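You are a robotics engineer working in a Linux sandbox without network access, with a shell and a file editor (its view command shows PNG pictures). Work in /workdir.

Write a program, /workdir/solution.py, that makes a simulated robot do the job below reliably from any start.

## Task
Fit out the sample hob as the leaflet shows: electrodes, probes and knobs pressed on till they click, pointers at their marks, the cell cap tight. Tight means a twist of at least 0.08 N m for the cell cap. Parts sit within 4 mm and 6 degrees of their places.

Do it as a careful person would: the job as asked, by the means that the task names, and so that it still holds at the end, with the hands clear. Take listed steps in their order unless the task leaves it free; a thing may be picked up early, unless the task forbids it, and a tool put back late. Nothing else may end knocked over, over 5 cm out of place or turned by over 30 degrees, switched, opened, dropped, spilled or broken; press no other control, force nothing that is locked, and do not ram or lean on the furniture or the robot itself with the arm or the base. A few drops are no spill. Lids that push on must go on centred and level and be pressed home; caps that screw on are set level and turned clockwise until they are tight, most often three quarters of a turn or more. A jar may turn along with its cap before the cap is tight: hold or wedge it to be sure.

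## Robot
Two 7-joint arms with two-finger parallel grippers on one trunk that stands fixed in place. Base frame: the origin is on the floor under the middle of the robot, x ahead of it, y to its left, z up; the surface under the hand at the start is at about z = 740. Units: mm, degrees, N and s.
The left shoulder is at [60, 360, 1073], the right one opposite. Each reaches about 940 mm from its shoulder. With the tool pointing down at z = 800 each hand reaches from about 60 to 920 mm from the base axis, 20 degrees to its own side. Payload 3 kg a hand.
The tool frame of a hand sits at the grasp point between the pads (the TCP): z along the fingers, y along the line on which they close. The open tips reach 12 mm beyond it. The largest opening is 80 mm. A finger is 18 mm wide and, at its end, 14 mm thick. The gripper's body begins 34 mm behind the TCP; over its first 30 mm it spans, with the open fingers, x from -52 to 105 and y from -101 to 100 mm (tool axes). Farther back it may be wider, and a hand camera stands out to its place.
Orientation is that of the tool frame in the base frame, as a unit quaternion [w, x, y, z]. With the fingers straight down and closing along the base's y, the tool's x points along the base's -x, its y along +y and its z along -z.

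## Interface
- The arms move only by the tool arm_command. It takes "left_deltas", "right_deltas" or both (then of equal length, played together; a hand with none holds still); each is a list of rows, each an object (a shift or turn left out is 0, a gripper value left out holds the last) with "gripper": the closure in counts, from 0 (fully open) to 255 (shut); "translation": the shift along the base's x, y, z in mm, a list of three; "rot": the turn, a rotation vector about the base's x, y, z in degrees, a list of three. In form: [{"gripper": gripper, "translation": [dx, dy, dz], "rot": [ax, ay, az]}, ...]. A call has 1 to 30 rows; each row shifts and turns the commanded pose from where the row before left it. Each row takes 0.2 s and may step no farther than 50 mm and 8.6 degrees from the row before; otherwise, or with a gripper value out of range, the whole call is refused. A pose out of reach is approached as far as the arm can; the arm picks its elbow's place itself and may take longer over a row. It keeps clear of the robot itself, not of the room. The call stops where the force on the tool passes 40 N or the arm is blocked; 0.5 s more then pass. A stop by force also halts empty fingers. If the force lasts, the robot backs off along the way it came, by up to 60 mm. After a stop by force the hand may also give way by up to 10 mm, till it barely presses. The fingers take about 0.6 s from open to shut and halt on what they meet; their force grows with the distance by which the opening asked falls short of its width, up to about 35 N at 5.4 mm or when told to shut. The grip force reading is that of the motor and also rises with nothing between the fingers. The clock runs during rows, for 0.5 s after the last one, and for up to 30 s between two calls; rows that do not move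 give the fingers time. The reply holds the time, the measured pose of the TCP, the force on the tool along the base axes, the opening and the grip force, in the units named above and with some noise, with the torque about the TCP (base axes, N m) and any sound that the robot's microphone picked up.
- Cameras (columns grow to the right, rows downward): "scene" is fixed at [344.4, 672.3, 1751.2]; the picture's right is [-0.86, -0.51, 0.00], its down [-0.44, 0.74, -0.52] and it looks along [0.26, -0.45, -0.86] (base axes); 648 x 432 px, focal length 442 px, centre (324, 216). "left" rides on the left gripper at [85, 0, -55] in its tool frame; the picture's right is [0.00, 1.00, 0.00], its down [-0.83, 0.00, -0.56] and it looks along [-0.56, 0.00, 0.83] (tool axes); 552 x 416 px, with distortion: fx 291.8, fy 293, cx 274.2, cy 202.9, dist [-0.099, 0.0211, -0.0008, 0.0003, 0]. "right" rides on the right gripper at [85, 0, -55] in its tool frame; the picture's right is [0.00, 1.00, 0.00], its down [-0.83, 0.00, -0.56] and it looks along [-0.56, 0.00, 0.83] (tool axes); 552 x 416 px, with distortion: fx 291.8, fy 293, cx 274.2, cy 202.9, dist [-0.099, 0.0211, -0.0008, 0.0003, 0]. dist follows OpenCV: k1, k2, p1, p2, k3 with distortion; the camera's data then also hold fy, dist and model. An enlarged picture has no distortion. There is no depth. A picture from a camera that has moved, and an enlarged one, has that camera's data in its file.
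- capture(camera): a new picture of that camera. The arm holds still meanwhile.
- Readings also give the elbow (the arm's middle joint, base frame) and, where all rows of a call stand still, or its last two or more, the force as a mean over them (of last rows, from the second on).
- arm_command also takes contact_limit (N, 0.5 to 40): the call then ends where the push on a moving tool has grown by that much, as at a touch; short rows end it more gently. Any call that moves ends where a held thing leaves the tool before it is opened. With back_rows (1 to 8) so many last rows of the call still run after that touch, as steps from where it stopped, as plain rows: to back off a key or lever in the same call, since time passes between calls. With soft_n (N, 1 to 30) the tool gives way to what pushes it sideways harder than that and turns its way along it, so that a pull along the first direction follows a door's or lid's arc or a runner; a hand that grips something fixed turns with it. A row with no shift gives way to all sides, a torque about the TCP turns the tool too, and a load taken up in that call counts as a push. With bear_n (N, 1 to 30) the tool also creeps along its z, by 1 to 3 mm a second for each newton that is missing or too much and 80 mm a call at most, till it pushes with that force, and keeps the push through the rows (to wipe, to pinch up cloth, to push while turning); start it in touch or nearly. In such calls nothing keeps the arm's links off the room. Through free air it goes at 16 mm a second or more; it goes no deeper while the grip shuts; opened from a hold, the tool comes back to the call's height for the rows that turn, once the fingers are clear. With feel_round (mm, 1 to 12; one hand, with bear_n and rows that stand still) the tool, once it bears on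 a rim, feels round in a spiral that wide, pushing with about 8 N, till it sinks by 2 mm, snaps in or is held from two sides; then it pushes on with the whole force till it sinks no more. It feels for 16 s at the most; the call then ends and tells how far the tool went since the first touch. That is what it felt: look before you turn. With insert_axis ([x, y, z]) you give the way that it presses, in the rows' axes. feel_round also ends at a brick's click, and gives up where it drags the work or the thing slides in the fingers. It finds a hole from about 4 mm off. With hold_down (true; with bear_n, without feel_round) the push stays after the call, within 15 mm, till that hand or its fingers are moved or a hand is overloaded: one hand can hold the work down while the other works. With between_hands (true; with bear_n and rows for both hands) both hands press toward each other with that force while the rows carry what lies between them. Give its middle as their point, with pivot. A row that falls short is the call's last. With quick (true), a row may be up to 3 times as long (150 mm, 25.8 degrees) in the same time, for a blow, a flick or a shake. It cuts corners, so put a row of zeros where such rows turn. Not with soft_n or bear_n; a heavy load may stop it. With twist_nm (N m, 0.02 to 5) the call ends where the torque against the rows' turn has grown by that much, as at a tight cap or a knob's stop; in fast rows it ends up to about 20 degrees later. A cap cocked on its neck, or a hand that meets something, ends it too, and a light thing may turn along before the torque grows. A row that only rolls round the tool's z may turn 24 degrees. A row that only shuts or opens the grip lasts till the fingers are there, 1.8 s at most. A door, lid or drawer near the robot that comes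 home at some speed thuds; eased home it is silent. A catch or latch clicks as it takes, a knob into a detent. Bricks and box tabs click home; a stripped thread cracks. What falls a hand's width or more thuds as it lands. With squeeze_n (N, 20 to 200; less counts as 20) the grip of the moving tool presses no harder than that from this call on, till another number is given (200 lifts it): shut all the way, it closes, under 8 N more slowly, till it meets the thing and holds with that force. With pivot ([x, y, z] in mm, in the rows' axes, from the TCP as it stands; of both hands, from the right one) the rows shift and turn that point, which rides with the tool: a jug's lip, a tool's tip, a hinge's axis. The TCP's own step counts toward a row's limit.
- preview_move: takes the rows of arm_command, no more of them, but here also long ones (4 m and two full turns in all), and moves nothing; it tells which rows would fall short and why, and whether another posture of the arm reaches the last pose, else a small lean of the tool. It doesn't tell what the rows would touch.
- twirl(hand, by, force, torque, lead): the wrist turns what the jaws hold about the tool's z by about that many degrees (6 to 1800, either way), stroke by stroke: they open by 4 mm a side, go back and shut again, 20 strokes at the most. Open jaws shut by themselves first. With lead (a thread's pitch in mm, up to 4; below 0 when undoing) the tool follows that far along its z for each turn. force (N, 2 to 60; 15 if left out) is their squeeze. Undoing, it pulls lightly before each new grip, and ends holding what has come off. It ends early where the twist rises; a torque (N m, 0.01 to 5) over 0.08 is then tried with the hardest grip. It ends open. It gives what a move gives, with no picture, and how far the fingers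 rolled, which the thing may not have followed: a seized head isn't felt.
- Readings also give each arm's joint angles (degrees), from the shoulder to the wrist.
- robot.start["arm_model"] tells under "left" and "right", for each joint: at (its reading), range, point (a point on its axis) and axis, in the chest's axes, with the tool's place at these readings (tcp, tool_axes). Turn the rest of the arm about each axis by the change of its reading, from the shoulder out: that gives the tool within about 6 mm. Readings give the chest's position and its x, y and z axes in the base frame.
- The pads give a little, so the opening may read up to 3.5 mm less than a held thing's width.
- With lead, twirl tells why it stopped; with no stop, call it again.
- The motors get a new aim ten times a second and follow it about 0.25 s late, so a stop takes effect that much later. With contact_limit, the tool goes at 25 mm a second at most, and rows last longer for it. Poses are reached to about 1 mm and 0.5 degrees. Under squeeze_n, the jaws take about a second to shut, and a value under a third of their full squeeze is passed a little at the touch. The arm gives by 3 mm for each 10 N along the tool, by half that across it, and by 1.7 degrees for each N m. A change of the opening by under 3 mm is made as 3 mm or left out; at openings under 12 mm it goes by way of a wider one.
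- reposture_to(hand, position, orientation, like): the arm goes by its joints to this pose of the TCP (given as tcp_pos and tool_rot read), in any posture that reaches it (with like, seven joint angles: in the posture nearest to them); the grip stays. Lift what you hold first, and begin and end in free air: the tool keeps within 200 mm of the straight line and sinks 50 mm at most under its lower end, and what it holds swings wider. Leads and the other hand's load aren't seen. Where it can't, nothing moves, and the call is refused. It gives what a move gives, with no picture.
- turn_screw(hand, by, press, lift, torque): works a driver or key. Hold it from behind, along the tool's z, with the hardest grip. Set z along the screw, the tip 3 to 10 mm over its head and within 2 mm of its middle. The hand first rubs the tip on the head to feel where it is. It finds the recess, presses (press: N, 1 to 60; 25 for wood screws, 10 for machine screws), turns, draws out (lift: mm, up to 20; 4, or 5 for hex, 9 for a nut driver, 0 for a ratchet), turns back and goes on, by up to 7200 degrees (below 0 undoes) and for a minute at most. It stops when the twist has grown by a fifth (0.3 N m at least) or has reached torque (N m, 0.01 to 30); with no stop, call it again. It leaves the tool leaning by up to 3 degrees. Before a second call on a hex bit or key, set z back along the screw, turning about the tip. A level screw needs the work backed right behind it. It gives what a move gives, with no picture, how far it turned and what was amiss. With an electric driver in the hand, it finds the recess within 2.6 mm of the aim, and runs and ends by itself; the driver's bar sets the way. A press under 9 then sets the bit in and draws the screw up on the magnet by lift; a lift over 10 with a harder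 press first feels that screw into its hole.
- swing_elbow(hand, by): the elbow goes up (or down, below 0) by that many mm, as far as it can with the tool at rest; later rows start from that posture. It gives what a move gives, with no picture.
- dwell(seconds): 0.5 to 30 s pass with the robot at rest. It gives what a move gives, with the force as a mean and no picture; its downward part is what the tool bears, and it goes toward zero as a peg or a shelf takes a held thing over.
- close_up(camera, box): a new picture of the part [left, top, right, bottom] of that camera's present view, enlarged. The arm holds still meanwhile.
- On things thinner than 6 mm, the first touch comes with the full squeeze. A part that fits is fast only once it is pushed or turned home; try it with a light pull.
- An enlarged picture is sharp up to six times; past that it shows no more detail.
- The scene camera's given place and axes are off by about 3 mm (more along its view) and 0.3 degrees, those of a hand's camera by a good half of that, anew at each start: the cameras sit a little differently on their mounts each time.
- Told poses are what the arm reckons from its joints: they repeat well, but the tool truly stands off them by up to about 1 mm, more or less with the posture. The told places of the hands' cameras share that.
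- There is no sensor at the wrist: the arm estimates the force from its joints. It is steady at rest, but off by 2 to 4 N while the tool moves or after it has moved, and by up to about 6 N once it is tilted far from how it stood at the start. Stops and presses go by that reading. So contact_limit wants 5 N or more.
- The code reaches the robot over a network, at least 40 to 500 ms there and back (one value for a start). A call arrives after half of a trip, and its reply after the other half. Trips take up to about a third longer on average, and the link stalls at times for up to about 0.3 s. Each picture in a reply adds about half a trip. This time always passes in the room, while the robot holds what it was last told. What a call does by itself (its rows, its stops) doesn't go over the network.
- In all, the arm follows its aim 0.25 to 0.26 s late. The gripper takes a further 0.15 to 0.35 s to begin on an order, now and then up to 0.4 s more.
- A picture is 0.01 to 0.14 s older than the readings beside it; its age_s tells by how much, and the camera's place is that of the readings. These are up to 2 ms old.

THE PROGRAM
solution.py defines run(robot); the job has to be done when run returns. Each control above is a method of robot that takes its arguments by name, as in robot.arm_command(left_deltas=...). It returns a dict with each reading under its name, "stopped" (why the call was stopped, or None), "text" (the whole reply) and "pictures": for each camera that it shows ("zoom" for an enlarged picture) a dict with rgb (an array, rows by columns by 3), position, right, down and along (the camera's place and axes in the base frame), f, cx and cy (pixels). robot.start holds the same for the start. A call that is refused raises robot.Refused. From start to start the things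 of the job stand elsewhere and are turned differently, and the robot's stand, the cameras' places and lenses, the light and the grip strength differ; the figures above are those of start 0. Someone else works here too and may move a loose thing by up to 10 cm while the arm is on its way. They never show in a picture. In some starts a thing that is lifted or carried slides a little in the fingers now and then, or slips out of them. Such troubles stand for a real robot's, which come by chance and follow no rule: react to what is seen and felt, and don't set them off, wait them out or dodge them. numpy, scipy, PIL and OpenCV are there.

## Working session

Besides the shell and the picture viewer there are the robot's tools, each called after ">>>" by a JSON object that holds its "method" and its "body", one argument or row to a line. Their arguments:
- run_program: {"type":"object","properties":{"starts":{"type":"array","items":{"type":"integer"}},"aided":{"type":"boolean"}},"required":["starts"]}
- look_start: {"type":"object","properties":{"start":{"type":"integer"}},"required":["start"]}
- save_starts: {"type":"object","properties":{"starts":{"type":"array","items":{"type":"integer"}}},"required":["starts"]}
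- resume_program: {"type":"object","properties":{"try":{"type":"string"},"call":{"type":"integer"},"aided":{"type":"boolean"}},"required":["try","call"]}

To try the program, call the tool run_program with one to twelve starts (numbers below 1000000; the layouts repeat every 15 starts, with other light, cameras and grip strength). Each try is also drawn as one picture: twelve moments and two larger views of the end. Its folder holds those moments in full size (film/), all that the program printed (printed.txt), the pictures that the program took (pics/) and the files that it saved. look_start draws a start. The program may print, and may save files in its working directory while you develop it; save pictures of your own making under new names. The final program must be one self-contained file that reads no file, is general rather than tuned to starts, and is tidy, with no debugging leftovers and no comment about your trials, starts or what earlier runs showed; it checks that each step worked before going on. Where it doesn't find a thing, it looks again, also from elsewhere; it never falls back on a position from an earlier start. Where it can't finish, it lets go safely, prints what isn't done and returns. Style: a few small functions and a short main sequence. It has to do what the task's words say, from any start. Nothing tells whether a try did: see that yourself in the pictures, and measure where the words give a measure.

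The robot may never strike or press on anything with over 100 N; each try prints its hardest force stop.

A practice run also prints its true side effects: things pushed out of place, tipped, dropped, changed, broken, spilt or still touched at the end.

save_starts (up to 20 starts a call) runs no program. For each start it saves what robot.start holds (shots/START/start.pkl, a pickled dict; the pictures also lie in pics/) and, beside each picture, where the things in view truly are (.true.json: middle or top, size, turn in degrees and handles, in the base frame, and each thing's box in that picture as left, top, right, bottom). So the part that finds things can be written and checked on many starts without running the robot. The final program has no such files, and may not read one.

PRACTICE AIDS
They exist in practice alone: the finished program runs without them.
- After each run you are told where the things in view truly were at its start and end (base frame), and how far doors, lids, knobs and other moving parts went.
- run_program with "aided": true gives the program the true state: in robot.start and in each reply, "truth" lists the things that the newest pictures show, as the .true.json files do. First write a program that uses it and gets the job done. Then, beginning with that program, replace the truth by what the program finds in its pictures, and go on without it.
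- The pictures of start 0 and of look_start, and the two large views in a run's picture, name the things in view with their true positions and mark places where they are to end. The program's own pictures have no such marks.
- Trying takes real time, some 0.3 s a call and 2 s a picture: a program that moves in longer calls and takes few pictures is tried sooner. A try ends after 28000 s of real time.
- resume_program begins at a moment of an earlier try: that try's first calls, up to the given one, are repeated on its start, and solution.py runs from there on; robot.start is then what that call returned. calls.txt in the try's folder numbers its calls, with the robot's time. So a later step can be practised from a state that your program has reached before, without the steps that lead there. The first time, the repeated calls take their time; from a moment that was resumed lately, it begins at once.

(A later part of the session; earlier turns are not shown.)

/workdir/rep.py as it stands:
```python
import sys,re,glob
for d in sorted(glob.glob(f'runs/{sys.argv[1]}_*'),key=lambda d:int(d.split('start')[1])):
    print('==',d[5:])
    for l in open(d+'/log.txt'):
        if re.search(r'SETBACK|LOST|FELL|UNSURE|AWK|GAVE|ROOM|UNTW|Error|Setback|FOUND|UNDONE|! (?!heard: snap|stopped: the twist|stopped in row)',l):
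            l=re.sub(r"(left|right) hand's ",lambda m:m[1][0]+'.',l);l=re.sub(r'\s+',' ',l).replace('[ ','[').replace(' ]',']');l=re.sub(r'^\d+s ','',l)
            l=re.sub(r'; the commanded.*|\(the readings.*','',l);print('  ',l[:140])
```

```bash
cd /workdir; python rep.py 038 | grep -v -E "rolled: 8[89]|strokes: 7" | cut -c1-110; for d in runs/038_start*; do echo -n "$(grep -c 'heard: snap' $d/log.txt) "; done; echo; sq() { sed -E "s/(left|right) hand's //g; s/  +/ /g; s/\[ /[/g; s/ \]/]/g; s/^[0-9]+s //" | cut -c1-130; }; tail -24 runs/038_start130/log.txt | sq
```

```text
== 038_start124
== 038_start125
== 038_start126
   c222 p51 ! heard: thud 
   c222 p51 SETBACK l.flame ring stopped in row 6 (left hand): the held thing left the tool
   c223 p51 FELL l.flame ring [733.5 543.6 861.8] 
   c375 p89 SETBACK l.knob the l.knob doesn't go in 
   c405 p95 SETBACK l.knob the l.knob doesn't sit right 
   c422 p99 ! heard: pop 
== 038_start127
   c318 p74 ! heard: thud 
   c318 p74 SETBACK r.knob seal stopped in row 9 (right hand): the held thing left the tool
   c322 p74 FELL r.knob seal [647.2 -128.7 837.2] 
== 038_start128
   c255 p62 SETBACK r.pan support the r.pan support doesn't go in 
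== 038_start129
   c231 p55 SETBACK l.flame ring stopped in row 9 (left hand): the held thing left the tool
   c232 p55 FELL l.flame ring [761.6 383.1 861.3] 
== 038_start130
   c332 p78 ! heard: thud 
   c332 p78 SETBACK r.knob seal stopped in row 9 (right hand): the held thing left the tool
   c336 p78 FELL r.knob seal [641.8 -163.3 837.] 
   c358 p86 ! heard: thud 
   c358 p86 SETBACK r.knob seal stopped in row 5 (right hand): the held thing left the tool
   c362 p86 FELL r.knob seal [654.7 -105.5 839.2] 
   c373 p89 SETBACK r.knob seal the fingers didn't close on the r.knob seal 
   c381 p90 UNTWIST [143.2 9.9 -113.9 126.7 -16.3 28.8 -136.5] 
   c387 p92 SETBACK r.knob seal no room or reach for gripping the r.knob seal 
   c399 p95 SETBACK r.knob seal no room or reach for gripping the r.knob seal 
   c411 p98 SETBACK r.knob seal no room or reach for gripping the r.knob seal 
== 038_start131
   c213 p50 SETBACK l.flame ring the l.flame ring isn't where it was 
   c239 p58 SETBACK l.flame ring stopped in row 4 (left hand): the held thing left the tool
   c240 p58 FELL l.flame ring [765.8 522.4 861.4] 
   c247 p59 UNTWIST [-83.4 9.3 72.7 120.8 -4.1 22.9 -188.7] 
== 038_start132
   c358 p85 SETBACK l.knob the fingers didn't close on the l.knob 
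   c383 p93 SETBACK l.knob the l.knob doesn't go in 
== 038_start133
   c149 p33 ROOM l.centre cap 43.93 ["l.knob"] [np.float64(21.42506631850894)] 
== 038_start134
   c246 p57 SETBACK r.pan support stopped in row 3 (right hand): the held thing left the tool
   c250 p57 FELL r.pan support [821.1 -217.7 847.8] 
   c331 p76 ! heard: thud 
   c331 p76 SETBACK r.knob seal stopped in row 6 (right hand): the held thing left the tool
   c335 p76 FELL r.knob seal [620.1 -231.2 838.1] 
== 038_start135
   c191 p44 SETBACK r.crown the fingers didn't close on the r.crown 
6 6 7 6 6 6 4 6 6 6 6 6 
c330 p78 HELD knob seal [-0.2 0.5 -0.3] [-0.1 0.2 0.] 0.85 open 40.1 19.1
c332 p78 ! heard: thud
c332 p78 ! stopped in row 9 (right hand): the held thing left the tool; the commanded pose is now the measured one
c332 p78 SETBACK knob seal stopped in row 9 (right hand): the held thing left the tool; the commanded pose is now the measured one
c336 p78 FELL knob seal [641.8 -163.3 837.]
c344 p81 EXAM knob seal [641.8 -163.3 743.2] [634. -154.3 772.8] 4.0 0.0
c350 p84 EXAM knob seal [628. -223.3 743.2] [629.3 -222.7 740.5] 0.31 0.78
c352 p85 LOC knob seal [0.2 0.3 0.] 0.84
c352 p85 PLAN knob seal [629.5 -222.4 740.2] 0.5 [629.5 -222.4 753.5 105. 0. 0.] 58 right
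c356 p86 HELD knob seal [-0.2 0.5 -0.3] [-0.4 0.3 -0.] 0.85 open 39.8 16.4
c358 p86 ! heard: thud
c358 p86 ! stopped in row 5 (right hand): the held thing left the tool; the commanded pose is now the measured one
c358 p86 SETBACK knob seal stopped in row 5 (right hand): the held thing left the tool; the commanded pose is now the measured one
c362 p86 FELL knob seal [654.7 -105.5 839.2]
c370 p89 EXAM knob seal [654.7 -105.5 801.2] [655.8 -66. 799.3] 80.37 0.48
c370 p89 PLAN knob seal [655.8 -66. 799.3] 33.7 [645.9 -66. 809.9 0. 35. 0.] 52.76 right
c373 p89 SETBACK knob seal the fingers didn't close on the knob seal
c381 p90 UNTWIST [143.2 9.9 -113.9 126.7 -16.3 28.8 -136.5]
c387 p92 EXAM knob seal [652.8 -66. 799.8] [654.7 -84.8 782.3] 83.62 0.49
c387 p92 SETBACK knob seal no room or reach for gripping the knob seal
c399 p95 EXAM knob seal [651.7 -84.8 782.7] [654.8 -75.4 777.8] 85.04 0.5
c399 p95 SETBACK knob seal no room or reach for gripping the knob seal
c411 p98 EXAM knob seal [651.9 -75.5 778.1] [655.8 -85.7 788.1] 84.37 0.46
c411 p98 SETBACK knob seal no room or reach for gripping the knob seal
```

```bash
cd /workdir; sq() { sed -E "s/(left|right) hand's //g; s/  +/ /g; s/\[ /[/g; s/ \]/]/g; s/^[0-9]+s //" | cut -c1-118; }; grep -h FELL runs/03[01]_*/log.txt runs/03[5-8]_*/log.txt | sed -E "s/.*FELL (.*) \[.*/\1/" | sort | uniq -c | tr '\n' ';' | sq; echo; awk '{c=substr($2,2)+0; if (c>=362 && c<=430) print}' runs/038_start126/log.txt | sq; echo; awk '{c=substr($2,2)+0; if (c>=370 && c<=410) print}' runs/038_start132/log.txt | sq; echo;  awk '{c=substr($2,2)+0; if (c>=245 && c<=262) print}' runs/038_start128/log.txt | sq
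```

```text
 4 cell; 1 centre cap; 1 crown; 1 drip pan; 5 flame ring; 1 knob seal; 3 pan support; 1 centre cap; 1 crown; 1 drip pa

c362 p86 DOWN knob 1.79 entry 14.0 [0.3 0.4 1.8 -0.5 -0.2 0.2] [3.8 -0.9 -0.9]
c363 p86 ! heard: snap
c363 p86 PRESS [686.6 24.5 820.6 -0.9 -0.1 0.5] [1.9 -1.7 1.6] True
c367 p87 SEAT knob [-0.2 0.2 -0.] 0.82 [-0.3 0.2 0.] 0.15 0.83 0
c370 p88 LOC knob [2.1 -0.7 0.] 0.82
c370 p88 PLAN knob [607.2 342.9 739.6] 2.15 [607.2 342.9 757.1 -69. 0. 0.] 48 left
c374 p89 HELD knob [-0.4 -0. -0.5] [-0.3 -0. -0.] 0.92 open 35.5 28.0
c375 p89 SETBACK knob the knob doesn't go in
c377 p89 ASIDE knob [610. 420. 739.6] 0.17 -> 0 0.0 [609.9 420.6 754.9 -69.1 -0.3 -0.1]
c386 p90 LOC knob [-0.6 -0.7 0.] 0.77
c386 p90 PLAN knob [609.4 419.3 739.6] 0.36 [609.4 419.3 757.1 -70.2 0. 0.] 48 left
c390 p91 HELD knob [-0.5 -0.2 -0.6] [-0.1 0.1 -0.] 0.94 open 35.4 27.5
c393 p92 HELD knob [2.4 -0.2 8.4] [-0.2 0.2 -0.] 0.9 open 34.8 26.3
c395 p92 DOWN knob 13.9 entry 14.0 [0. 0.1 13.9 -0.2 -0.2 -0.1] [2.3 1.8 0.3]
c396 p92 FELT [-0.4 1. -10.5 -0.1 0.9 -0.3] [-0.9 1.2 1.9] or is held from two side
c397 p92 ! heard: snap
c397 p92 PRESS [684.6 174.6 831.2 -95.8 0.4 -0.4] [-0.3 1.6 3.6] True
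c401 p93 SEAT knob [-0.1 -0.6 0.] 0.74 [-0.1 -0.5 0.1] 0.14 0.74 0
c405 p95 EXAM knob [684.5 175. 816.1] [684.5 174.6 825.4] 179.93 0.69
c405 p95 SETBACK knob the knob doesn't sit right
c417 p98 EXAM knob [684.5 174.6 813.9] [684.6 174.7 804.6] 0.1 0.8
c417 p98 PLAN knob [684.6 174.7 804.6] 0.38 [684.5 174.7 822.1 -124.5 0. 0.1] 48 left
c421 p99 HELD knob [-0.3 -0.1 -0.4] [0.1 0. -0.] 0.89 open 34.8 28.1
c422 p99 ! heard: pop
c424 p100 HELD knob [0.1 -0.1 0.1] [-0.1 -0. 0.] 0.9 open 34.8 28.0
c426 p100 DOWN knob 1.6 entry 14.0 [0.5 -0.3 1.6 0.1 -0.1 -0.1] [1. 0.1 1.5]
c427 p100 ! heard: snap
c427 p100 PRESS [685. 175.3 821.3 -118.6 0.1 0.2] [0.4 1.9 1.6] True

c370 p88 EXAM knob [583.3 315.3 751.5] [585.5 320.3 763.6] 4.1 0.0
c376 p91 EXAM knob [670. 369.3 750.9] [668.7 368.3 739.5] 0.34 0.75
c378 p92 LOC knob [-0.1 0.3 0.] 0.8
c378 p92 PLAN knob [668.6 368.6 739.4] 0.27 [668.6 368.6 756.9 -89.5 0. 0.] 48 left
c382 p93 HELD knob [-0.3 -0.3 -0.4] [0.2 0. -0.] 0.91 open 34.6 41.1
c383 p93 SETBACK knob the knob doesn't go in
c385 p93 ASIDE knob [670. 420. 739.4] 0.07 -> 0 0.0 [670.2 419.8 756.4 -89.5 0.2 -0.1]
c394 p94 LOC knob [0.6 0.4 -0.] 0.96
c394 p94 PLAN knob [670.6 420.4 739.4] 0.91 [670.6 420.4 756.9 -133.3 0. 0.] 48 left
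c398 p95 HELD knob [-0.4 -0.1 -0.4] [0.1 0.1 -0.] 0.89 open 34.6 41.2
c401 p96 HELD knob [0. -0.1 0.] [0.1 -0. -0.] 0.86 open 34.6 41.7
c403 p96 DOWN knob 1.82 entry 14.0 [0.4 -0.4 1.8 0.1 -0.1 0.] [-2.2 -0.4 0.3]
c404 p96 ! heard: snap
c404 p96 PRESS [684.7 174.5 821.7 -122.5 -0.1 -0.3] [-2.7 0.4 2.7] True
c408 p97 SEAT knob [0.3 -0.5 -0.] 0.74 [0.4 -0.4 0.] 0.34 0.76 0

c245 p59 EXAM pan support [810.1 223.8 802.8] [810.4 224.4 799.8] 1.38 0.57
c248 p60 LOC pan support [1.4 -4.2 -0.] 0.85
c248 p60 PLAN pan support [917.9 -238.7 740.] 16.05 [876.6 -200.9 799.3 137.5 22.1 -20.3] 26 right
c252 p61 HELD pan support [0.2 0.2 -0.3] [-0.3 0.2 -0.2] 0.94 open 5.6 24.7
c255 p62 HELD pan support [-11. 0.1 2.3] [0.5 -9.3 0.4] 0.63 open 5.6 25.1
c255 p62 SETBACK pan support the pan support doesn't go in
c260 p62 ASIDE pan support [780. -280. 739.6] 8.78 -> 0 0.25 [730.5 -251.3 796.6 150.4 33.6 -19.3]
```

```bash
cd /workdir && wc -l src/*.py && cat src/e_find.py
```

```text
  174 src/a_head.py
  247 src/b_vision.py
  171 src/c_arm.py
  338 src/d_bench.py
  252 src/e_find.py
  358 src/f_job.py
   46 src/z_dev.py
 1586 total


# ------------------------------------------------------------------ finding things

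def overview(bench, arm, x, y, height=470):
    """A picture straight down on (x, y) from high above."""
    call_up(bench, arm)
    pose = camera_pose((x, y, TABLE), height, 0, 34, 180)
    pose[3] = arm.unwound(pose)[3]
    pose[3] += np.clip(arm.wrist_turn(pose), -145, 145) - arm.wrist_turn(pose)
    return look_from(bench, arm, pose)


def find_hob(view):
    """The hob, from the dark floors of its two burners."""
    turn = np.arange(0, 360, 20)
    pattern = polar(29, turn), np.vstack([polar(48, turn), polar(60, turn)])
    places = grid(np.arange(500, 1000, 4), np.arange(-350, 550, 4), [TABLE + HOB_HEIGHT + 4])
    scores = match_colour(view, "dark", pattern, places)
    first, _ = peak(scores, places, 12)
    second, score = peak(scores * (abs(np.linalg.norm(places - first, axis=1) - 244) < 15), places, 12)
    if score < .4:
        raise Setback("can't see the hob")
    yaw = wrap(bearing(first - second) + 90, 180)
    return Block((first + second) / 2 - polar(35, yaw, 4), yaw, (125, 215))


def find_rack(view, hob):
    """The rack, a light strip on the mat."""
    places = grid(np.arange(500, 1000, 4), np.arange(-350, 550, 4), [TABLE + 4])
    places = places[~hob.covers(places, 15)]
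    strip = grid([-15, 15], span(120, 20), [0])
    sides, ends = grid([-26, 26], span(120, 20), [0]), grid(span(14, 2), [-130, 130], [0])
    found = []
    for yaw in hob.yaw + span(20, 2.5):
        turned = [points @ spun(yaw).T for points in (strip, np.vstack([sides, ends]))]
        found.append((*peak(match_colour(view, "light", turned, places), places, 15), yaw))
    scores = np.array([score for _, score, _ in found])
    if scores.max() < .6:
        raise Setback("can't see the rack")
    yaw = peak(scores, np.array([[yaw] for *_, yaw in found]), 8)[0][0]
    return Block(found[scores.argmax()][0], yaw, (20, 125))


def search(bench, part, view, within):
    """Looks in an overview for a part that stands upright on the table, that near to its place."""
    shape = part.shape
    places = grid(np.arange(500, 1000, 4), np.arange(-620, 820, 4), [bench.table])
    places = places[np.linalg.norm((places - view.eye)[:, :2], axis=1) < 420]
    places = places[~bench.hob.covers(places, .6 * shape.radius)]
    for other in set(bench.parts()) - {part}:
        if other.shape is shape or not other.lost:
            apart = shape.radius + other.shape.radius - 8
            places = places[np.linalg.norm(places - other.place, axis=1) > apart]
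    scores = match_colour(view, shape.colour, colour_pattern(shape), places)
    place, score = peak(scores * (np.linalg.norm(places - part.place, axis=1) < within), places, 12)
    if score > (.6 if shape is SUPPORT else .77):
        part.place, part.axes, part.lost = place, spun(part.seat_yaw), False
        with suppress(Setback):
            part.axes = marked_axes(view, shape, place)


def look_round(bench, part):
    """Looks whether the loose parts round a lost one still stand where they stood."""
    view = overview(bench, part.arm, *np.clip(part.place[:2] - [30, 0], (620, -290), (790, 490)))
    for other in bench.parts():
        if not other.lost and other.slot is None and other.place[2] < bench.table + 5:
            search(bench, other, view, 130)


def sightings(bench, part):
    """Places where a lost part may lie: where it was, then what overviews from all round suggest."""
    shape, arm, tried = part.shape, part.arm, [part.middle]
    yield tried[0]
    nearest = np.clip(part.place[:2] - [30, 0], (600, -330), (790, 530))
    for x, y in [nearest, *product((620, 790), 100 + arm.sign * np.array([180, 420, -60]))]:
        view, found = overview(bench, arm, x, y, 380), []
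        for thing in bench.things:
            if thing is not part:
                view.blot(view.clear, thing.outline(1), .3)
        tint = cv2.dilate(view.colour(list(shape.stripes)[-1]), np.ones((25, 25)))
        for corner in grid(np.arange(max(520, x - 210), x + 210, 60), np.arange(y - 270, y + 270, 60)):
            spots = bench.floor(corner + grid(np.arange(0, 60, 3), np.arange(0, 60, 3)))
            if shape.bore > 10 or view.sample(tint, spots).any():
                found.append(best_of(match_pose([view], shape, spots, 22.5, 2), 1)[0])
        for _, *pose in best_of(found, 4):
            middle = Thing(shape, *pose).middle
            if not near(middle, tried):
                tried.append(middle)
                yield middle


def vantage(arm, point, distance, tilt, spin):
    """A pose within reach from which the hand's camera sees point."""
    heading = bearing(point - arm.shoulder)
    pose = camera_pose(point, distance, heading, tilt, -arm.sign * spin)
    while arm.stretch(pose) > FULL_STRETCH:
        pose = shifted(pose, polar(-10, heading))
    return pose


def examine(bench, part, middle):
    """Looks at a place from two sides, and fits the part there in whatever way it may lie."""
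    shape, arm = part.shape, part.arm
    spot, reach = bench.floor(middle[None])[0], max(shape.radius, shape.height / 2) + 28
    points = spot + [0, 0, 15] + reach * np.vstack([np.eye(3)[:2], -np.eye(3)[:2]])
    views = [look_from(bench, arm, vantage(arm, points.mean(0), 170 + reach, tilt, spin), points)
             for tilt, spin in ((25, 180), (15, 90))]
    fits = []
    for _ in range(3):
        fits.append(fit := fit_anyhow(views, shape, spot))
        middle = Thing(shape, fit.place, fit.axes).middle
        if fit.quality < .2 or near(middle, [spot], 7):
            break
        spot = bench.floor(middle[None])[0]
    return max(fits, key=lambda fit: fit.quality), views[0]


def fit_anyhow(views, shape, spot):
    """The best fit of a shape at or above a spot, among those that show its colours."""
    spots = spot + grid(span(12.5, 2.5), span(12.5, 2.5), np.arange(0, 37, 4))
    guesses = sorted(match_pose(views, shape, spots, 15, 1.5), key=lambda guess: tilt_of(guess[2]))
    fits = [fit_shape(views, shape, [place] * 2, axes, (3, 3, 3, 8, .01), 3)
            for _, alike in groupby(guesses, lambda guess: round(tilt_of(guess[2])))
            for _, place, axes in best_of(alike, 3)]
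    stripes = stripes_in(views, shape)
    for fit in fits:
        shown = [view.sample(image, fit.place + points @ fit.axes.T) for view, image, points in stripes]
        fit.quality *= np.concatenate(shown).reshape(len(views), -1).max(0).mean() > .7
    return max(fits, key=lambda fit: fit.quality)


def track_down(bench, part):
    """Finds a lost part, and how it lies."""
    shape = part.shape
    own = [place for place in (part.seat.place, part.slot) if place is not None]
    sockets = [rod.seat for rod in bench.parts(PROBE, ELECTRODE)]
    lookalikes = [thing.place for thing in bench.things + sockets if thing is not part and
                  thing.shape.radius > shape.radius / 2 and not near(thing.place, own)]
    for middle in sightings(bench, part):
        fit, view = examine(bench, part, middle)
        note("EXAM", part, middle, fit.place, tilt_of(fit.axes), fit.quality)
        sure = fit.quality > (.44 if shape.small else .38)
        if sure and not near(Thing(shape, fit.place, fit.axes).middle, lookalikes):
            break
    else:
        raise Setback(f"can't find the {part}")
    part.place, part.axes, part.lost = fit.place, fit.axes, True
    floor, tilt = bench.floor(fit.place[None])[0], tilt_of(fit.axes)
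    if part.slot is not None and np.linalg.norm(part.slot - fit.place) < 9 and tilt < 12:
        part.place, part.axes, part.lost = part.slot, np.eye(3), False
    elif abs(floor[2] - fit.place[2]) < 3 and tilt < 5 and not near(fit.place, own[:1]):
        part.place, part.axes, part.lost = floor, np.eye(3), False
    if tilt_of(part.axes) < 55:
        part.axes = marked_axes(view, shape, part.place, part.axes)


def measure(view, shape, guess, reach):
    """Fits a shape that stands upright at the height of guess and within reach of it."""
    step = max(.6, reach / 8)
    places = guess + grid(span(reach, step), span(reach, step), [0])
    place, _ = peak(match_edges(view, shape, places, .6 * step), places, 2.5 * step)
    return fit_shape([view], shape, [place], np.eye(3), (3, 3, 0, 0, .01), 1 + step)


def calibrate(bench, arm, burner, fittings):
    """Measures the hob's height by touch, and the burner and the camera's mount from three
    sides; then the fittings in the front row from two."""
    hob, heading = bench.hob, bearing(burner.place - arm.shoulder)
    call_up(bench, arm)
    views = []
    for spin, tilt in ((180, 22), (90, 20), (0, 15)):
        pose = camera_pose(burner.place + [0, 0, 12], 190, heading, tilt, -arm.sign * spin)
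        views.append(look_from(bench, arm, pose, burner.outline(14)))
    spot = pose_at(hob.point(-35, 122 * arm.sign, TIP), heading)
    travel(bench, arm, raised(spot, 15), opening=30)
    if not arm.go(raised(spot, -12), step=3, contact_limit=6):
        raise Setback("didn't feel the hob's top")
    hob.middle[2] = burner.place[2] = arm.pose[2] - TIP
    guesses = [measure(view, BURNER, burner.place, 12).place for view in views]
    fit = fit_shape(views, BURNER, guesses, np.eye(3), (5, 5, 0, 0, 0, 1.5, 1.5, 2, .15, .15, .15))
    if fit.quality < .45:
        raise Setback("can't measure the burner")
    burner.place, arm.mount = fit.place, fit.mount
    middle = np.mean([fitting.place for fitting in fittings], 0)
    points = np.vstack([fitting.outline(20) for fitting in fittings])
    pair = [look_from(bench, arm, camera_pose(middle, 190, 0, 0, spin), points) for spin in (0, 180)]
    for fitting in fittings:
        fits = [measure(view, fitting.shape, np.r_[fitting.place[:2], hob.middle[2]], 8) for view in pair]
        places = [fit.place for fit in fits if fit.quality > .4]
        if not places:
            raise Setback(f"can't measure the {fitting.shape.name}")
        fitting.place = np.mean(places, 0)
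    return views[0]


def copper_first(view, places):
    """The indices of places, those that show the most copper first."""
    around = np.vstack([polar(4.3, np.arange(0, 360, 30), z) for z in (0, -4)])
    return np.argsort(-view.sample(view.colour("copper"), places[:, None] + around).mean(1))


def list_burner_parts(hob, arm, burner, shaft):
    """The parts of one side that start on the table, with their seats."""
    def part(shape, fixture, height, yaw=0):
        return Part(shape, hob.point(-60, 380 * arm.sign), arm=arm, fixture=fixture,
                    offset=[0, 0, height], seat_yaw=hob.yaw + yaw, lost=True)

    pan, crown = part(PAN, burner, 0), part(CROWN, burner, 5)
    return [pan, crown, part(CENTRE_CAP, burner, 22), part(RING, crown, 19), part(SUPPORT, pan, 0, 45),
            part(SEAL, shaft, 0), part(KNOB, shaft, 7)]


def survey(bench):
    """Finds the hob, its fittings and all the parts."""
    left, right = arms = bench.arms
    x = 660 + (0, 40, -40)[bench.setbacks % 3]
    bench.hob, bench.things = None, []
    wide = {right: overview(bench, right, x, -290), left: overview(bench, left, x, 490)}
    middle = overview(bench, left, x, 100)
    hob = find_hob(middle)
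    rack = find_rack(middle, hob)
    bench.hob, bench.rack = hob, rack
    neck = Thing(NECK, hob.point(-90, 0))
    cell = Part(CELL, rack.point(0, 0), arm=left, fixture=neck, offset=[0, 0, -26], slot=rack.point(0, 0))
    loose = [Part(CELL_CAP, hob.point(160, 240), arm=left, fixture=neck, offset=CAP_LOOSE, lost=True)]
    bench.things += [neck, cell, Thing(CELL_HOLDER, cell.slot)]
    bench.things += [Thing(ROD_HOLDER, rack.point(0, y)) for y in (-95, -50, 50, 95)]
    fittings = {}
    for arm in arms:
        burner = Thing(BURNER, hob.point(35, 122 * arm.sign))
        shaft = Thing(SHAFT, hob.point(-90, 75 * arm.sign))
        fittings[arm] = burner, [shaft, neck] if arm is left else [shaft]
        slots = np.array([rack.point(0, y * arm.sign, 2) for y in (50, 95)])
        slots = slots[copper_first(middle, slots + [0, 0, 34])]
        bench.things += [burner, shaft] + [Part(shape, slot, arm=arm, fixture=burner, slot=slot)
                                           for shape, slot in zip((PROBE, ELECTRODE), slots)]
        loose += list_burner_parts(hob, arm, burner, shaft)
    for part in loose:
        for view in (wide[part.arm], middle):
            if part.lost:
                search(bench, part, view, 350)
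        bench.things.append(part)
    for arm in reversed(arms):
        view = calibrate(bench, arm, *fittings[arm])
        offsets = polar(np.array([-21.5, 21.5]), hob.yaw, 2)
        offsets = offsets[copper_first(view, fittings[arm][0].place + offsets + [0, 0, 9])]
        for rod, offset in zip([rod for rod in bench.parts(PROBE, ELECTRODE) if rod.arm is arm], offsets):
            rod.offset = offset
    for part in loose:
        if part.lost:
            track_down(bench, part)
```

```bash
cd /workdir && cat src/f_job.py
```

```text
# ------------------------------------------------------------------ handling a part

def locate(part, view):
    """Measures a part that stands upright near its known place."""
    shape, guesses, least, part.lost = part.shape, [part.place], .35, True
    if not shape.slender:
        places = part.place + grid(span(20, 2), span(20, 2), [0])
        place, score = peak(match_colour(view, shape.colour, colour_pattern(shape), places), places, 10)
        guesses, least = guesses + [place], least if score > .5 else .55
    fit = max((measure(view, shape, guess, 7) for guess in guesses), key=lambda fit: fit.quality)
    note("LOC", part, fit.place - part.place, fit.quality)
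    if fit.quality < least:
        raise Setback(f"the {part} isn't where it was")
    if part.slot is not None and np.linalg.norm(fit.place - part.slot) < 10:
        part.slot = fit.place
    part.place, part.axes, part.lost = fit.place, marked_axes(view, shape, fit.place), False


def backed_off(pose):
    return shifted(pose, -75 * axes_of(pose)[:, 2])


def approach(bench, part, goal):
    """Takes the open hand to a part and measures it.  Returns the plan for gripping it."""
    arm = part.arm
    call_up(bench, arm)
    plan = Plan() if part.lost else plan_grip(bench, part, goal)
    if plan.pose is None:
        track_down(bench, part)
        plan = plan_grip(bench, part, goal)
    for _ in range(3):
        if part.lost or plan.pose is None:
            break
        before, pose = part.place, backed_off(plan.pose)
        if bench.hob.hides(part, pose) or bench.setbacks > 1:
            pose = vantage(arm, part.middle, 160 + part.shape.radius, 30, 90 if bench.setbacks == 3 else 180)
        locate(part, look_from(bench, arm, pose, part.outline(16)))
        plan = plan_grip(bench, part, goal)
        if np.linalg.norm(part.place - before) < 10:
            break
    return plan


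def pick_up(bench, arm, part, plan):
    hold, pose = HOLDS[part.shape], plan.pose
    if pose is None:
        raise Setback(f"no room or reach for gripping the {part}")
    note("PLAN", part, part.place, plan.cost, pose, plan.opening, arm.side)
    lift = part.outline()[:, 2].max() + 8 - arm.points(pose, plan.opening)[:, 2].min()
    travel(bench, arm, raised(pose, max(0, lift)), opening=plan.opening)
    arm.lower(pose, step=10)
    upright, part.lost = tilt_of(part.axes) < 55, True
    if arm.pose[2] > pose[2] + 2.5:
        raise Setback(f"the fingers met something above the {part}")
    arm.grip(hold.squeeze)
    if not arm.holds(hold.width if upright else None):
        raise Setback(f"the fingers didn't close on the {part}")
    arm.load, arm.clicked = Load(arm, part, arm.pose), False
    arm.load.square_up()
    if upright and not bench.hob.hides(part, arm.pose):
        measure_load(arm)
    arm.rise(20, 10)


def fetch(bench, part, goal):
    """Picks a part up for taking it to goal.  One that has fallen over is first stood up."""
    for _ in range(5):
        plan = approach(bench, part, goal)
        if plan.pose is not None or not part.shape.small:
            return pick_up(bench, part.arm, part, plan)
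        arm = bench.other(part.arm)
        if not part.shape.slender or (plan := plan_rescue(bench, arm, part)).cost > 12:
            arm, plan = part.arm, plan_rescue(bench, part.arm, part)
        call_up(bench, arm)
        pick_up(bench, arm, part, plan)
        stand_aside(bench, arm)
    raise Setback(f"can't stand the {part} up")


def measure_load(arm):
    """Measures how the part has slid and swung between the pads; slender ones go by touch."""
    arm.load.square_up()
    pose, held = arm.pose, arm.load.at(arm.pose)
    shape, tool = held.shape, axes_of(pose)
    if shape.slender:
        return
    view, soft = arm.look(held.outline(12)), shape is SEAL
    squash = tool @ np.diag([1.018, .955, 1] if soft else [1, 1, 1]) @ tool.T
    pads, slides, guesses = pose[:3] + 8 * tool[:, 2], grid(span(8, 1), [0], span(8, 1)) @ tool.T, []
    for swing in span(24, 2 if shape.radius > 40 else 4):
        turn = rotation(swing * tool[:, 1])
        places, axes = pads + turn @ (held.place - pads) + slides, squash @ turn @ held.axes
        scores = match_edges(view, shape, places, .7, axes)
        scores *= 1 - np.hypot(np.linalg.norm(slides, axis=1) / 50, swing / 150)
        guesses.append((scores.max(), places[scores.argmax()], axes))
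    _, place, axes = best_of(guesses, 1)[0]
    fit = fit_shape([view], shape, [place], axes, (1.5, 1.5, 1.5, 2, .02 if soft else .01), 2)
    fit.axes = Rotation.from_matrix(np.linalg.solve(squash, fit.axes)).as_matrix()
    # Blur and squash make a thing look a little bigger, and so nearer, than it is.
    sight = (view.eye - fit.place) / np.linalg.norm(view.eye - fit.place)
    fit.place -= sight * np.clip((fit.place - held.place) @ sight, *((-3, 3) if soft else (0, 1)))
    note("HELD", arm.load.part, (fit.place - held.place) @ tool, Rotation.from_matrix(fit.axes @ held.axes.T).as_rotvec(True) @ tool, fit.quality, "open", arm.opening, arm.reading("gripper_force"))
    if fit.quality > .45:
        if shape is KNOB:
            with suppress(Setback):
                fit.axes = marked_axes(view, shape, fit.place, fit.axes)
        arm.load.set(fit, pose)


def lower_into(arm, pose, entry, drop):
    """Lowers the load to pose, slowly past the mouth of its seat.  Returns whether it went in."""
    shape = arm.load.part.shape
    arm.go(raised(pose, entry + 6), step=10)
    beyond = 10 if shape.slender else min(2, HOLDS[shape].low - 1)
    arm.lower(raised(pose, entry + 2), raised(pose, entry - 6), raised(pose, -beyond), step=(2, 1.5, 3))
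    note("DOWN", arm.load.part, arm.pose[2] - pose[2], "entry", entry, arm.pose - pose, arm.reading("wrist_force"))
    if HOLDS[shape].snug and arm.pose[2] > pose[2] + drop and not arm.feel_in():
        return False
    return arm.clicked or arm.pose[2] < pose[2] + drop


def press_home(arm, force):
    """Presses straight down on the part in the hand till it clicks.  Returns whether it did."""
    for extra in (0, 3, 6):
        with suppress(Setback):
            arm.go(raised(arm.pose, -30), step=1, contact_limit=force + extra)
        note("PRESS", arm.pose, arm.reading("wrist_force"), arm.clicked)
        if not arm.carries():
            raise Setback(f"the {arm.load.part} left the fingers")
        if arm.clicked or arm.load.part.shape.slender and not arm.feel_in():
            break
    return arm.clicked


def set_down(bench, arm, goal, drop, click=0):
    """Lowers the part in the hand to within drop of goal and, with click, presses it home.
    Tries around goal where it doesn't go in."""
    load, relief = arm.load, bench.relief(arm.load.part)
    for offset in [np.zeros(3)] * 2 + list(polar(1.3, np.array([0, 180, 90, 270]))):
        plan = plan_release(load, goal, goal.shape.turns(5), relief, arm.pose)
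        if plan.pose is None:
            break
        entry, axes = max(10, -headroom(bench, arm, plan.pose, 1)), load.at(plan.pose).axes
        travel(bench, arm, raised(plan.pose, entry + 14), rest=2)
        measure_load(arm)
        pose = load.pose_for(goal.place + axes_of(plan.pose) @ offset * [1, 1, 0], axes)
        free = pose_cost(arm, raised(pose, 4), arm.opening, relief) < np.inf
        if free and lower_into(arm, pose, entry, drop) and (not click or press_home(arm, click)):
            return
    raise Setback(f"the {load.part} doesn't go in")


def let_go(arm, goal):
    part, hold = arm.load.part, HOLDS[goal.shape]
    opening = max(arm.opening, hold.width) + hold.release
    arm.load, part.place, part.axes, part.lost = None, goal.place, goal.axes, tilt_of(goal.axes) > 12
    with suppress(Setback):
        arm.grip(opening)
    if arm.opening < opening - 2:
        arm.rise(1, 1)
        arm.grip(opening)
    arm.rise(30)


def check_seat(bench, part):
    """Looks whether a part sits in its seat; where that is in doubt, from two more sides."""
    shape, seat, arm = part.shape, part.seat, part.arm
    view = look_from(bench, arm, backed_off(raised(arm.pose, -30)), seat.outline(10))
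    level = measure(view, shape, seat.place, 3)
    fit = fit_shape([view], shape, [level.place], np.eye(3), (2, 2, 2, 2, .01))
    note("SEAT", part, level.place - seat.place, level.quality, fit.place - seat.place, tilt_of(fit.axes), fit.quality, 0)
    with suppress(Setback):
        part.place, part.axes = fit.place, marked_axes(view, shape, fit.place, fit.axes)
        if fit.quality > .48 and part.sits(2 if shape.small else 3.5):
            part.place, part.axes = level.place, seat.axes
            return
    part.place, part.axes, part.lost = seat.place, seat.axes, True
    track_down(bench, part)
    if not part.sits():
        raise Setback(f"the {part} doesn't sit right")


def stand_aside(bench, arm):
    """Puts the part in the hand back in the rack, or on a free patch: as upright as the hand
    can turn it; a slender one that can't be stood is laid with its top towards the other arm."""
    load, part = arm.load, arm.load.part
    for slot in bench.slots_for(part):
        try:
            set_down(bench, arm, Thing(part.shape, slot), 4)
            part.slot = slot
            return let_go(arm, Thing(part.shape, slot))
        except Setback:
            if not arm.carries():
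                raise
    place, relief, axes = bench.spare_place(part), bench.relief(part), load.at(arm.pose).axes
    ways = [(tilt, range(0, 360, 15)) for tilt in range(0, 181, 5)]
    if part.shape.slender:
        turns = bearing(bench.other(part.arm).shoulder - place) - bearing(axes[:, 2]) + span(16, 8)
        ways = ways[:part.shape is CELL] + [(90, turns)] + ways[18::-1]
    for tilt, turns in ways:
        goal = Thing(part.shape, place, leaning(tilt - tilt_of(axes), bearing(axes[:, 2])) @ axes)
        goal.place = 2 * place - [*goal.middle[:2], goal.outline()[:, 2].min()]
        plan = plan_release(load, goal, turns, relief, arm.pose)
        if plan.cost < 70:
            note("ASIDE", part, place, tilt_of(axes), "->", tilt, plan.cost, plan.pose)
            goal = load.at(plan.pose)
            travel(bench, arm, raised(plan.pose, 20))
            arm.lower(raised(plan.pose, -2), step=3)
            return let_go(arm, goal)
    raise Setback(f"no room for standing the {part} aside")


def free_hand(bench, arm):
    """After a setback, stands the part in the hand aside, or notes where it fell, and lifts the hand."""
    with suppress(Setback):
        arm.play([{}] * 3)
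    with suppress(Setback):
        if arm.carries():
            arm.rise(15)
            return stand_aside(bench, arm)
    with suppress(Setback):
        if arm.carries():
            arm.lower(raised(arm.pose, bench.table - arm.load.at(arm.pose).place[2]), step=5)
    if arm.load:
        part, held, arm.load = arm.load.part, arm.load.at(arm.pose), None
        part.place, part.axes, part.lost = bench.floor(held.place[None])[0], np.eye(3), True
        note("FELL", part, held.place)
    with suppress(Setback):
        arm.grip(min(80, arm.opening + 12))
    with suppress(Setback):
        arm.rise(45 if arm.pose[2] < 950 else 15)


# ------------------------------------------------------------------ the job

def make_room(bench, part):
    """Where a part is hemmed in, stands the neighbour aside that is most in the way."""
    cost = 0 if part.lost else plan_grip(bench, part, part.seat).cost
    neighbours = [other for other in bench.parts() if other is not part and other.slot is None and
                  not other.seated and near(other.place, [part.place], 70 + other.shape.radius)]
    if cost > 40 and neighbours:
        costs = [plan_grip(bench, part, part.seat, [other]).cost for other in neighbours]
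        note("ROOM", part, cost, [str(other) for other in neighbours], costs)
        if min(costs) < cost - 20:
            other = neighbours[np.argmin(costs)]
            fetch(bench, other, other)
            stand_aside(bench, other.arm)


def fit_part(bench, part):
    if part.lost:
        look_round(bench, part)
    make_room(bench, part)
    fetch(bench, part, part.seat)
    set_down(bench, part.arm, part.seat, HOLDS[part.shape].drop, HOLDS[part.shape].click)
    let_go(part.arm, part.seat)
    if not part.shape.slender:
        check_seat(bench, part)


def push_strokes(bench, cap, cell, way, length):
    """The two ends of the handiest stroke in which the foot of the held cell pushes the cap."""
    arm, relief = cell.arm, bench.relief(cap, cell)
    strokes = [[pose_at(cap.place + way * along + [2, 0, z], heading, tilt, 180, arm.load.place)
                for along in (-28, length - 23)]
               for z, heading, tilt in product((8, 11), (10, 0, -10), range(12, 40, 2))]
    costs = [sum(pose_cost(arm, pose, 14, relief) for pose in stroke) for stroke in strokes]
    note("PUSH", cap.place, min(costs), strokes[np.argmin(costs)][0])
    if np.isinf(min(costs)):
        raise Setback("can't get behind the cell cap")
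    return strokes[np.argmin(costs)]


def push_into_reach(bench, cap, cell):
    """Where the hand can't get at the cap behind the hob, pushes it out along the hob's
    back with the foot of the cell, and stands the cell back in the rack."""
    arm, goal = cell.arm, bench.hob.point(163, 360, -HOB_HEIGHT)

    def awkward():
        x, y, _ = (cap.place - goal) @ spun(bench.hob.yaw)
        return x > -50 and y < -12

    if cap.lost:
        track_down(bench, cap)
    if not awkward():
        return
    fetch(bench, cell, Thing(CELL, cell.slot))
    travel(bench, arm, pose_at(cap.place + [0, -20, 75], 0, 28, 180, arm.load.place), rest=2)
    for _ in range(12):
        locate(cap, arm.look(cap.outline(20)))
        if not awkward():
            break
        way = (goal - cap.place) * [1, 1, 0]
        way, length = way / np.linalg.norm(way), min(32, np.linalg.norm(way))
        start, end = push_strokes(bench, cap, cell, way, length)
        if arm.pose[2] > start[2] + 20:
            travel(bench, arm, raised(start, 35))
            arm.go(start, step=10, contact_limit=10)
        else:
            arm.go(start, step=10, rest=1)
        arm.go(end, shifted(end, -6 * way), step=6, rest=2)
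        cap.place = cap.place + way * length
    arm.rise(60)
    stand_aside(bench, arm)


def screw_on(bench, cap):
    """Sets the cap on its thread, and turns it till it is tight and has sunk by that thread."""
    cap.offset = CAP_LOOSE
    if cap.lost:
        track_down(bench, cap)
    sunk = near(cap.place, [cap.seat.place], 5) and cap.place[2] < cap.seat.place[2] - 1.5
    if not (sunk or cap.sits()):
        fit_part(bench, cap)
    arm, pose, cap.lost = cap.arm, pose_at(cap.place + [0, 0, 14 + TIP]), True
    travel(bench, arm, raised(pose, 25), opening=48)
    arm.lower(pose, step=10)
    arm.grip(0)
    arm.reply = arm.ask("twirl", hand=arm.side, by=1440, force=20, torque=.15, lead=2)
    note("TWIRL", arm.pose, arm.reply["stopped"])
    if "torque asked" not in (arm.reply["stopped"] or ""):
        raise Setback("the cell cap isn't tight yet")
    arm.rise(30)
    cap.offset = CAP_TIGHT
    check_seat(bench, cap)


def persist(bench, job, *parts):
    """Does a job, starting over after each setback."""
    for setbacks in range(6):
        bench.setbacks = setbacks
        try:
            return job(bench, *parts)
        except (Setback, ValueError) as trouble:
            print(f"Setback: {trouble}.")
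            note("SETBACK", *parts, trouble)
            for arm in bench.arms:
                free_hand(bench, arm)
    raise Setback("too many setbacks")


def run(robot):
    bench = Bench([Arm(robot, "left"), Arm(robot, "right")])
    with suppress(Setback):
        persist(bench, survey)
        persist(bench, push_into_reach, *bench.parts(CELL_CAP), *bench.parts(CELL))
        for shapes in LEAFLET:
            parts = bench.parts(*shapes)
            for part in sorted(parts, key=lambda part: (part.arm.pose[2] > 970, part.arm.side)):
                persist(bench, screw_on if part.shape is CELL_CAP else fit_part, part)
                part.seated = True
    for arm in bench.arms:
        with suppress(Setback):
            park(bench, arm)
    undone = [str(part) for part in bench.parts() if not part.seated] if bench.hob else ["everything"]
    print("Not done: " + ", ".join(undone) + "." if undone else "The hob is fitted out.")
```

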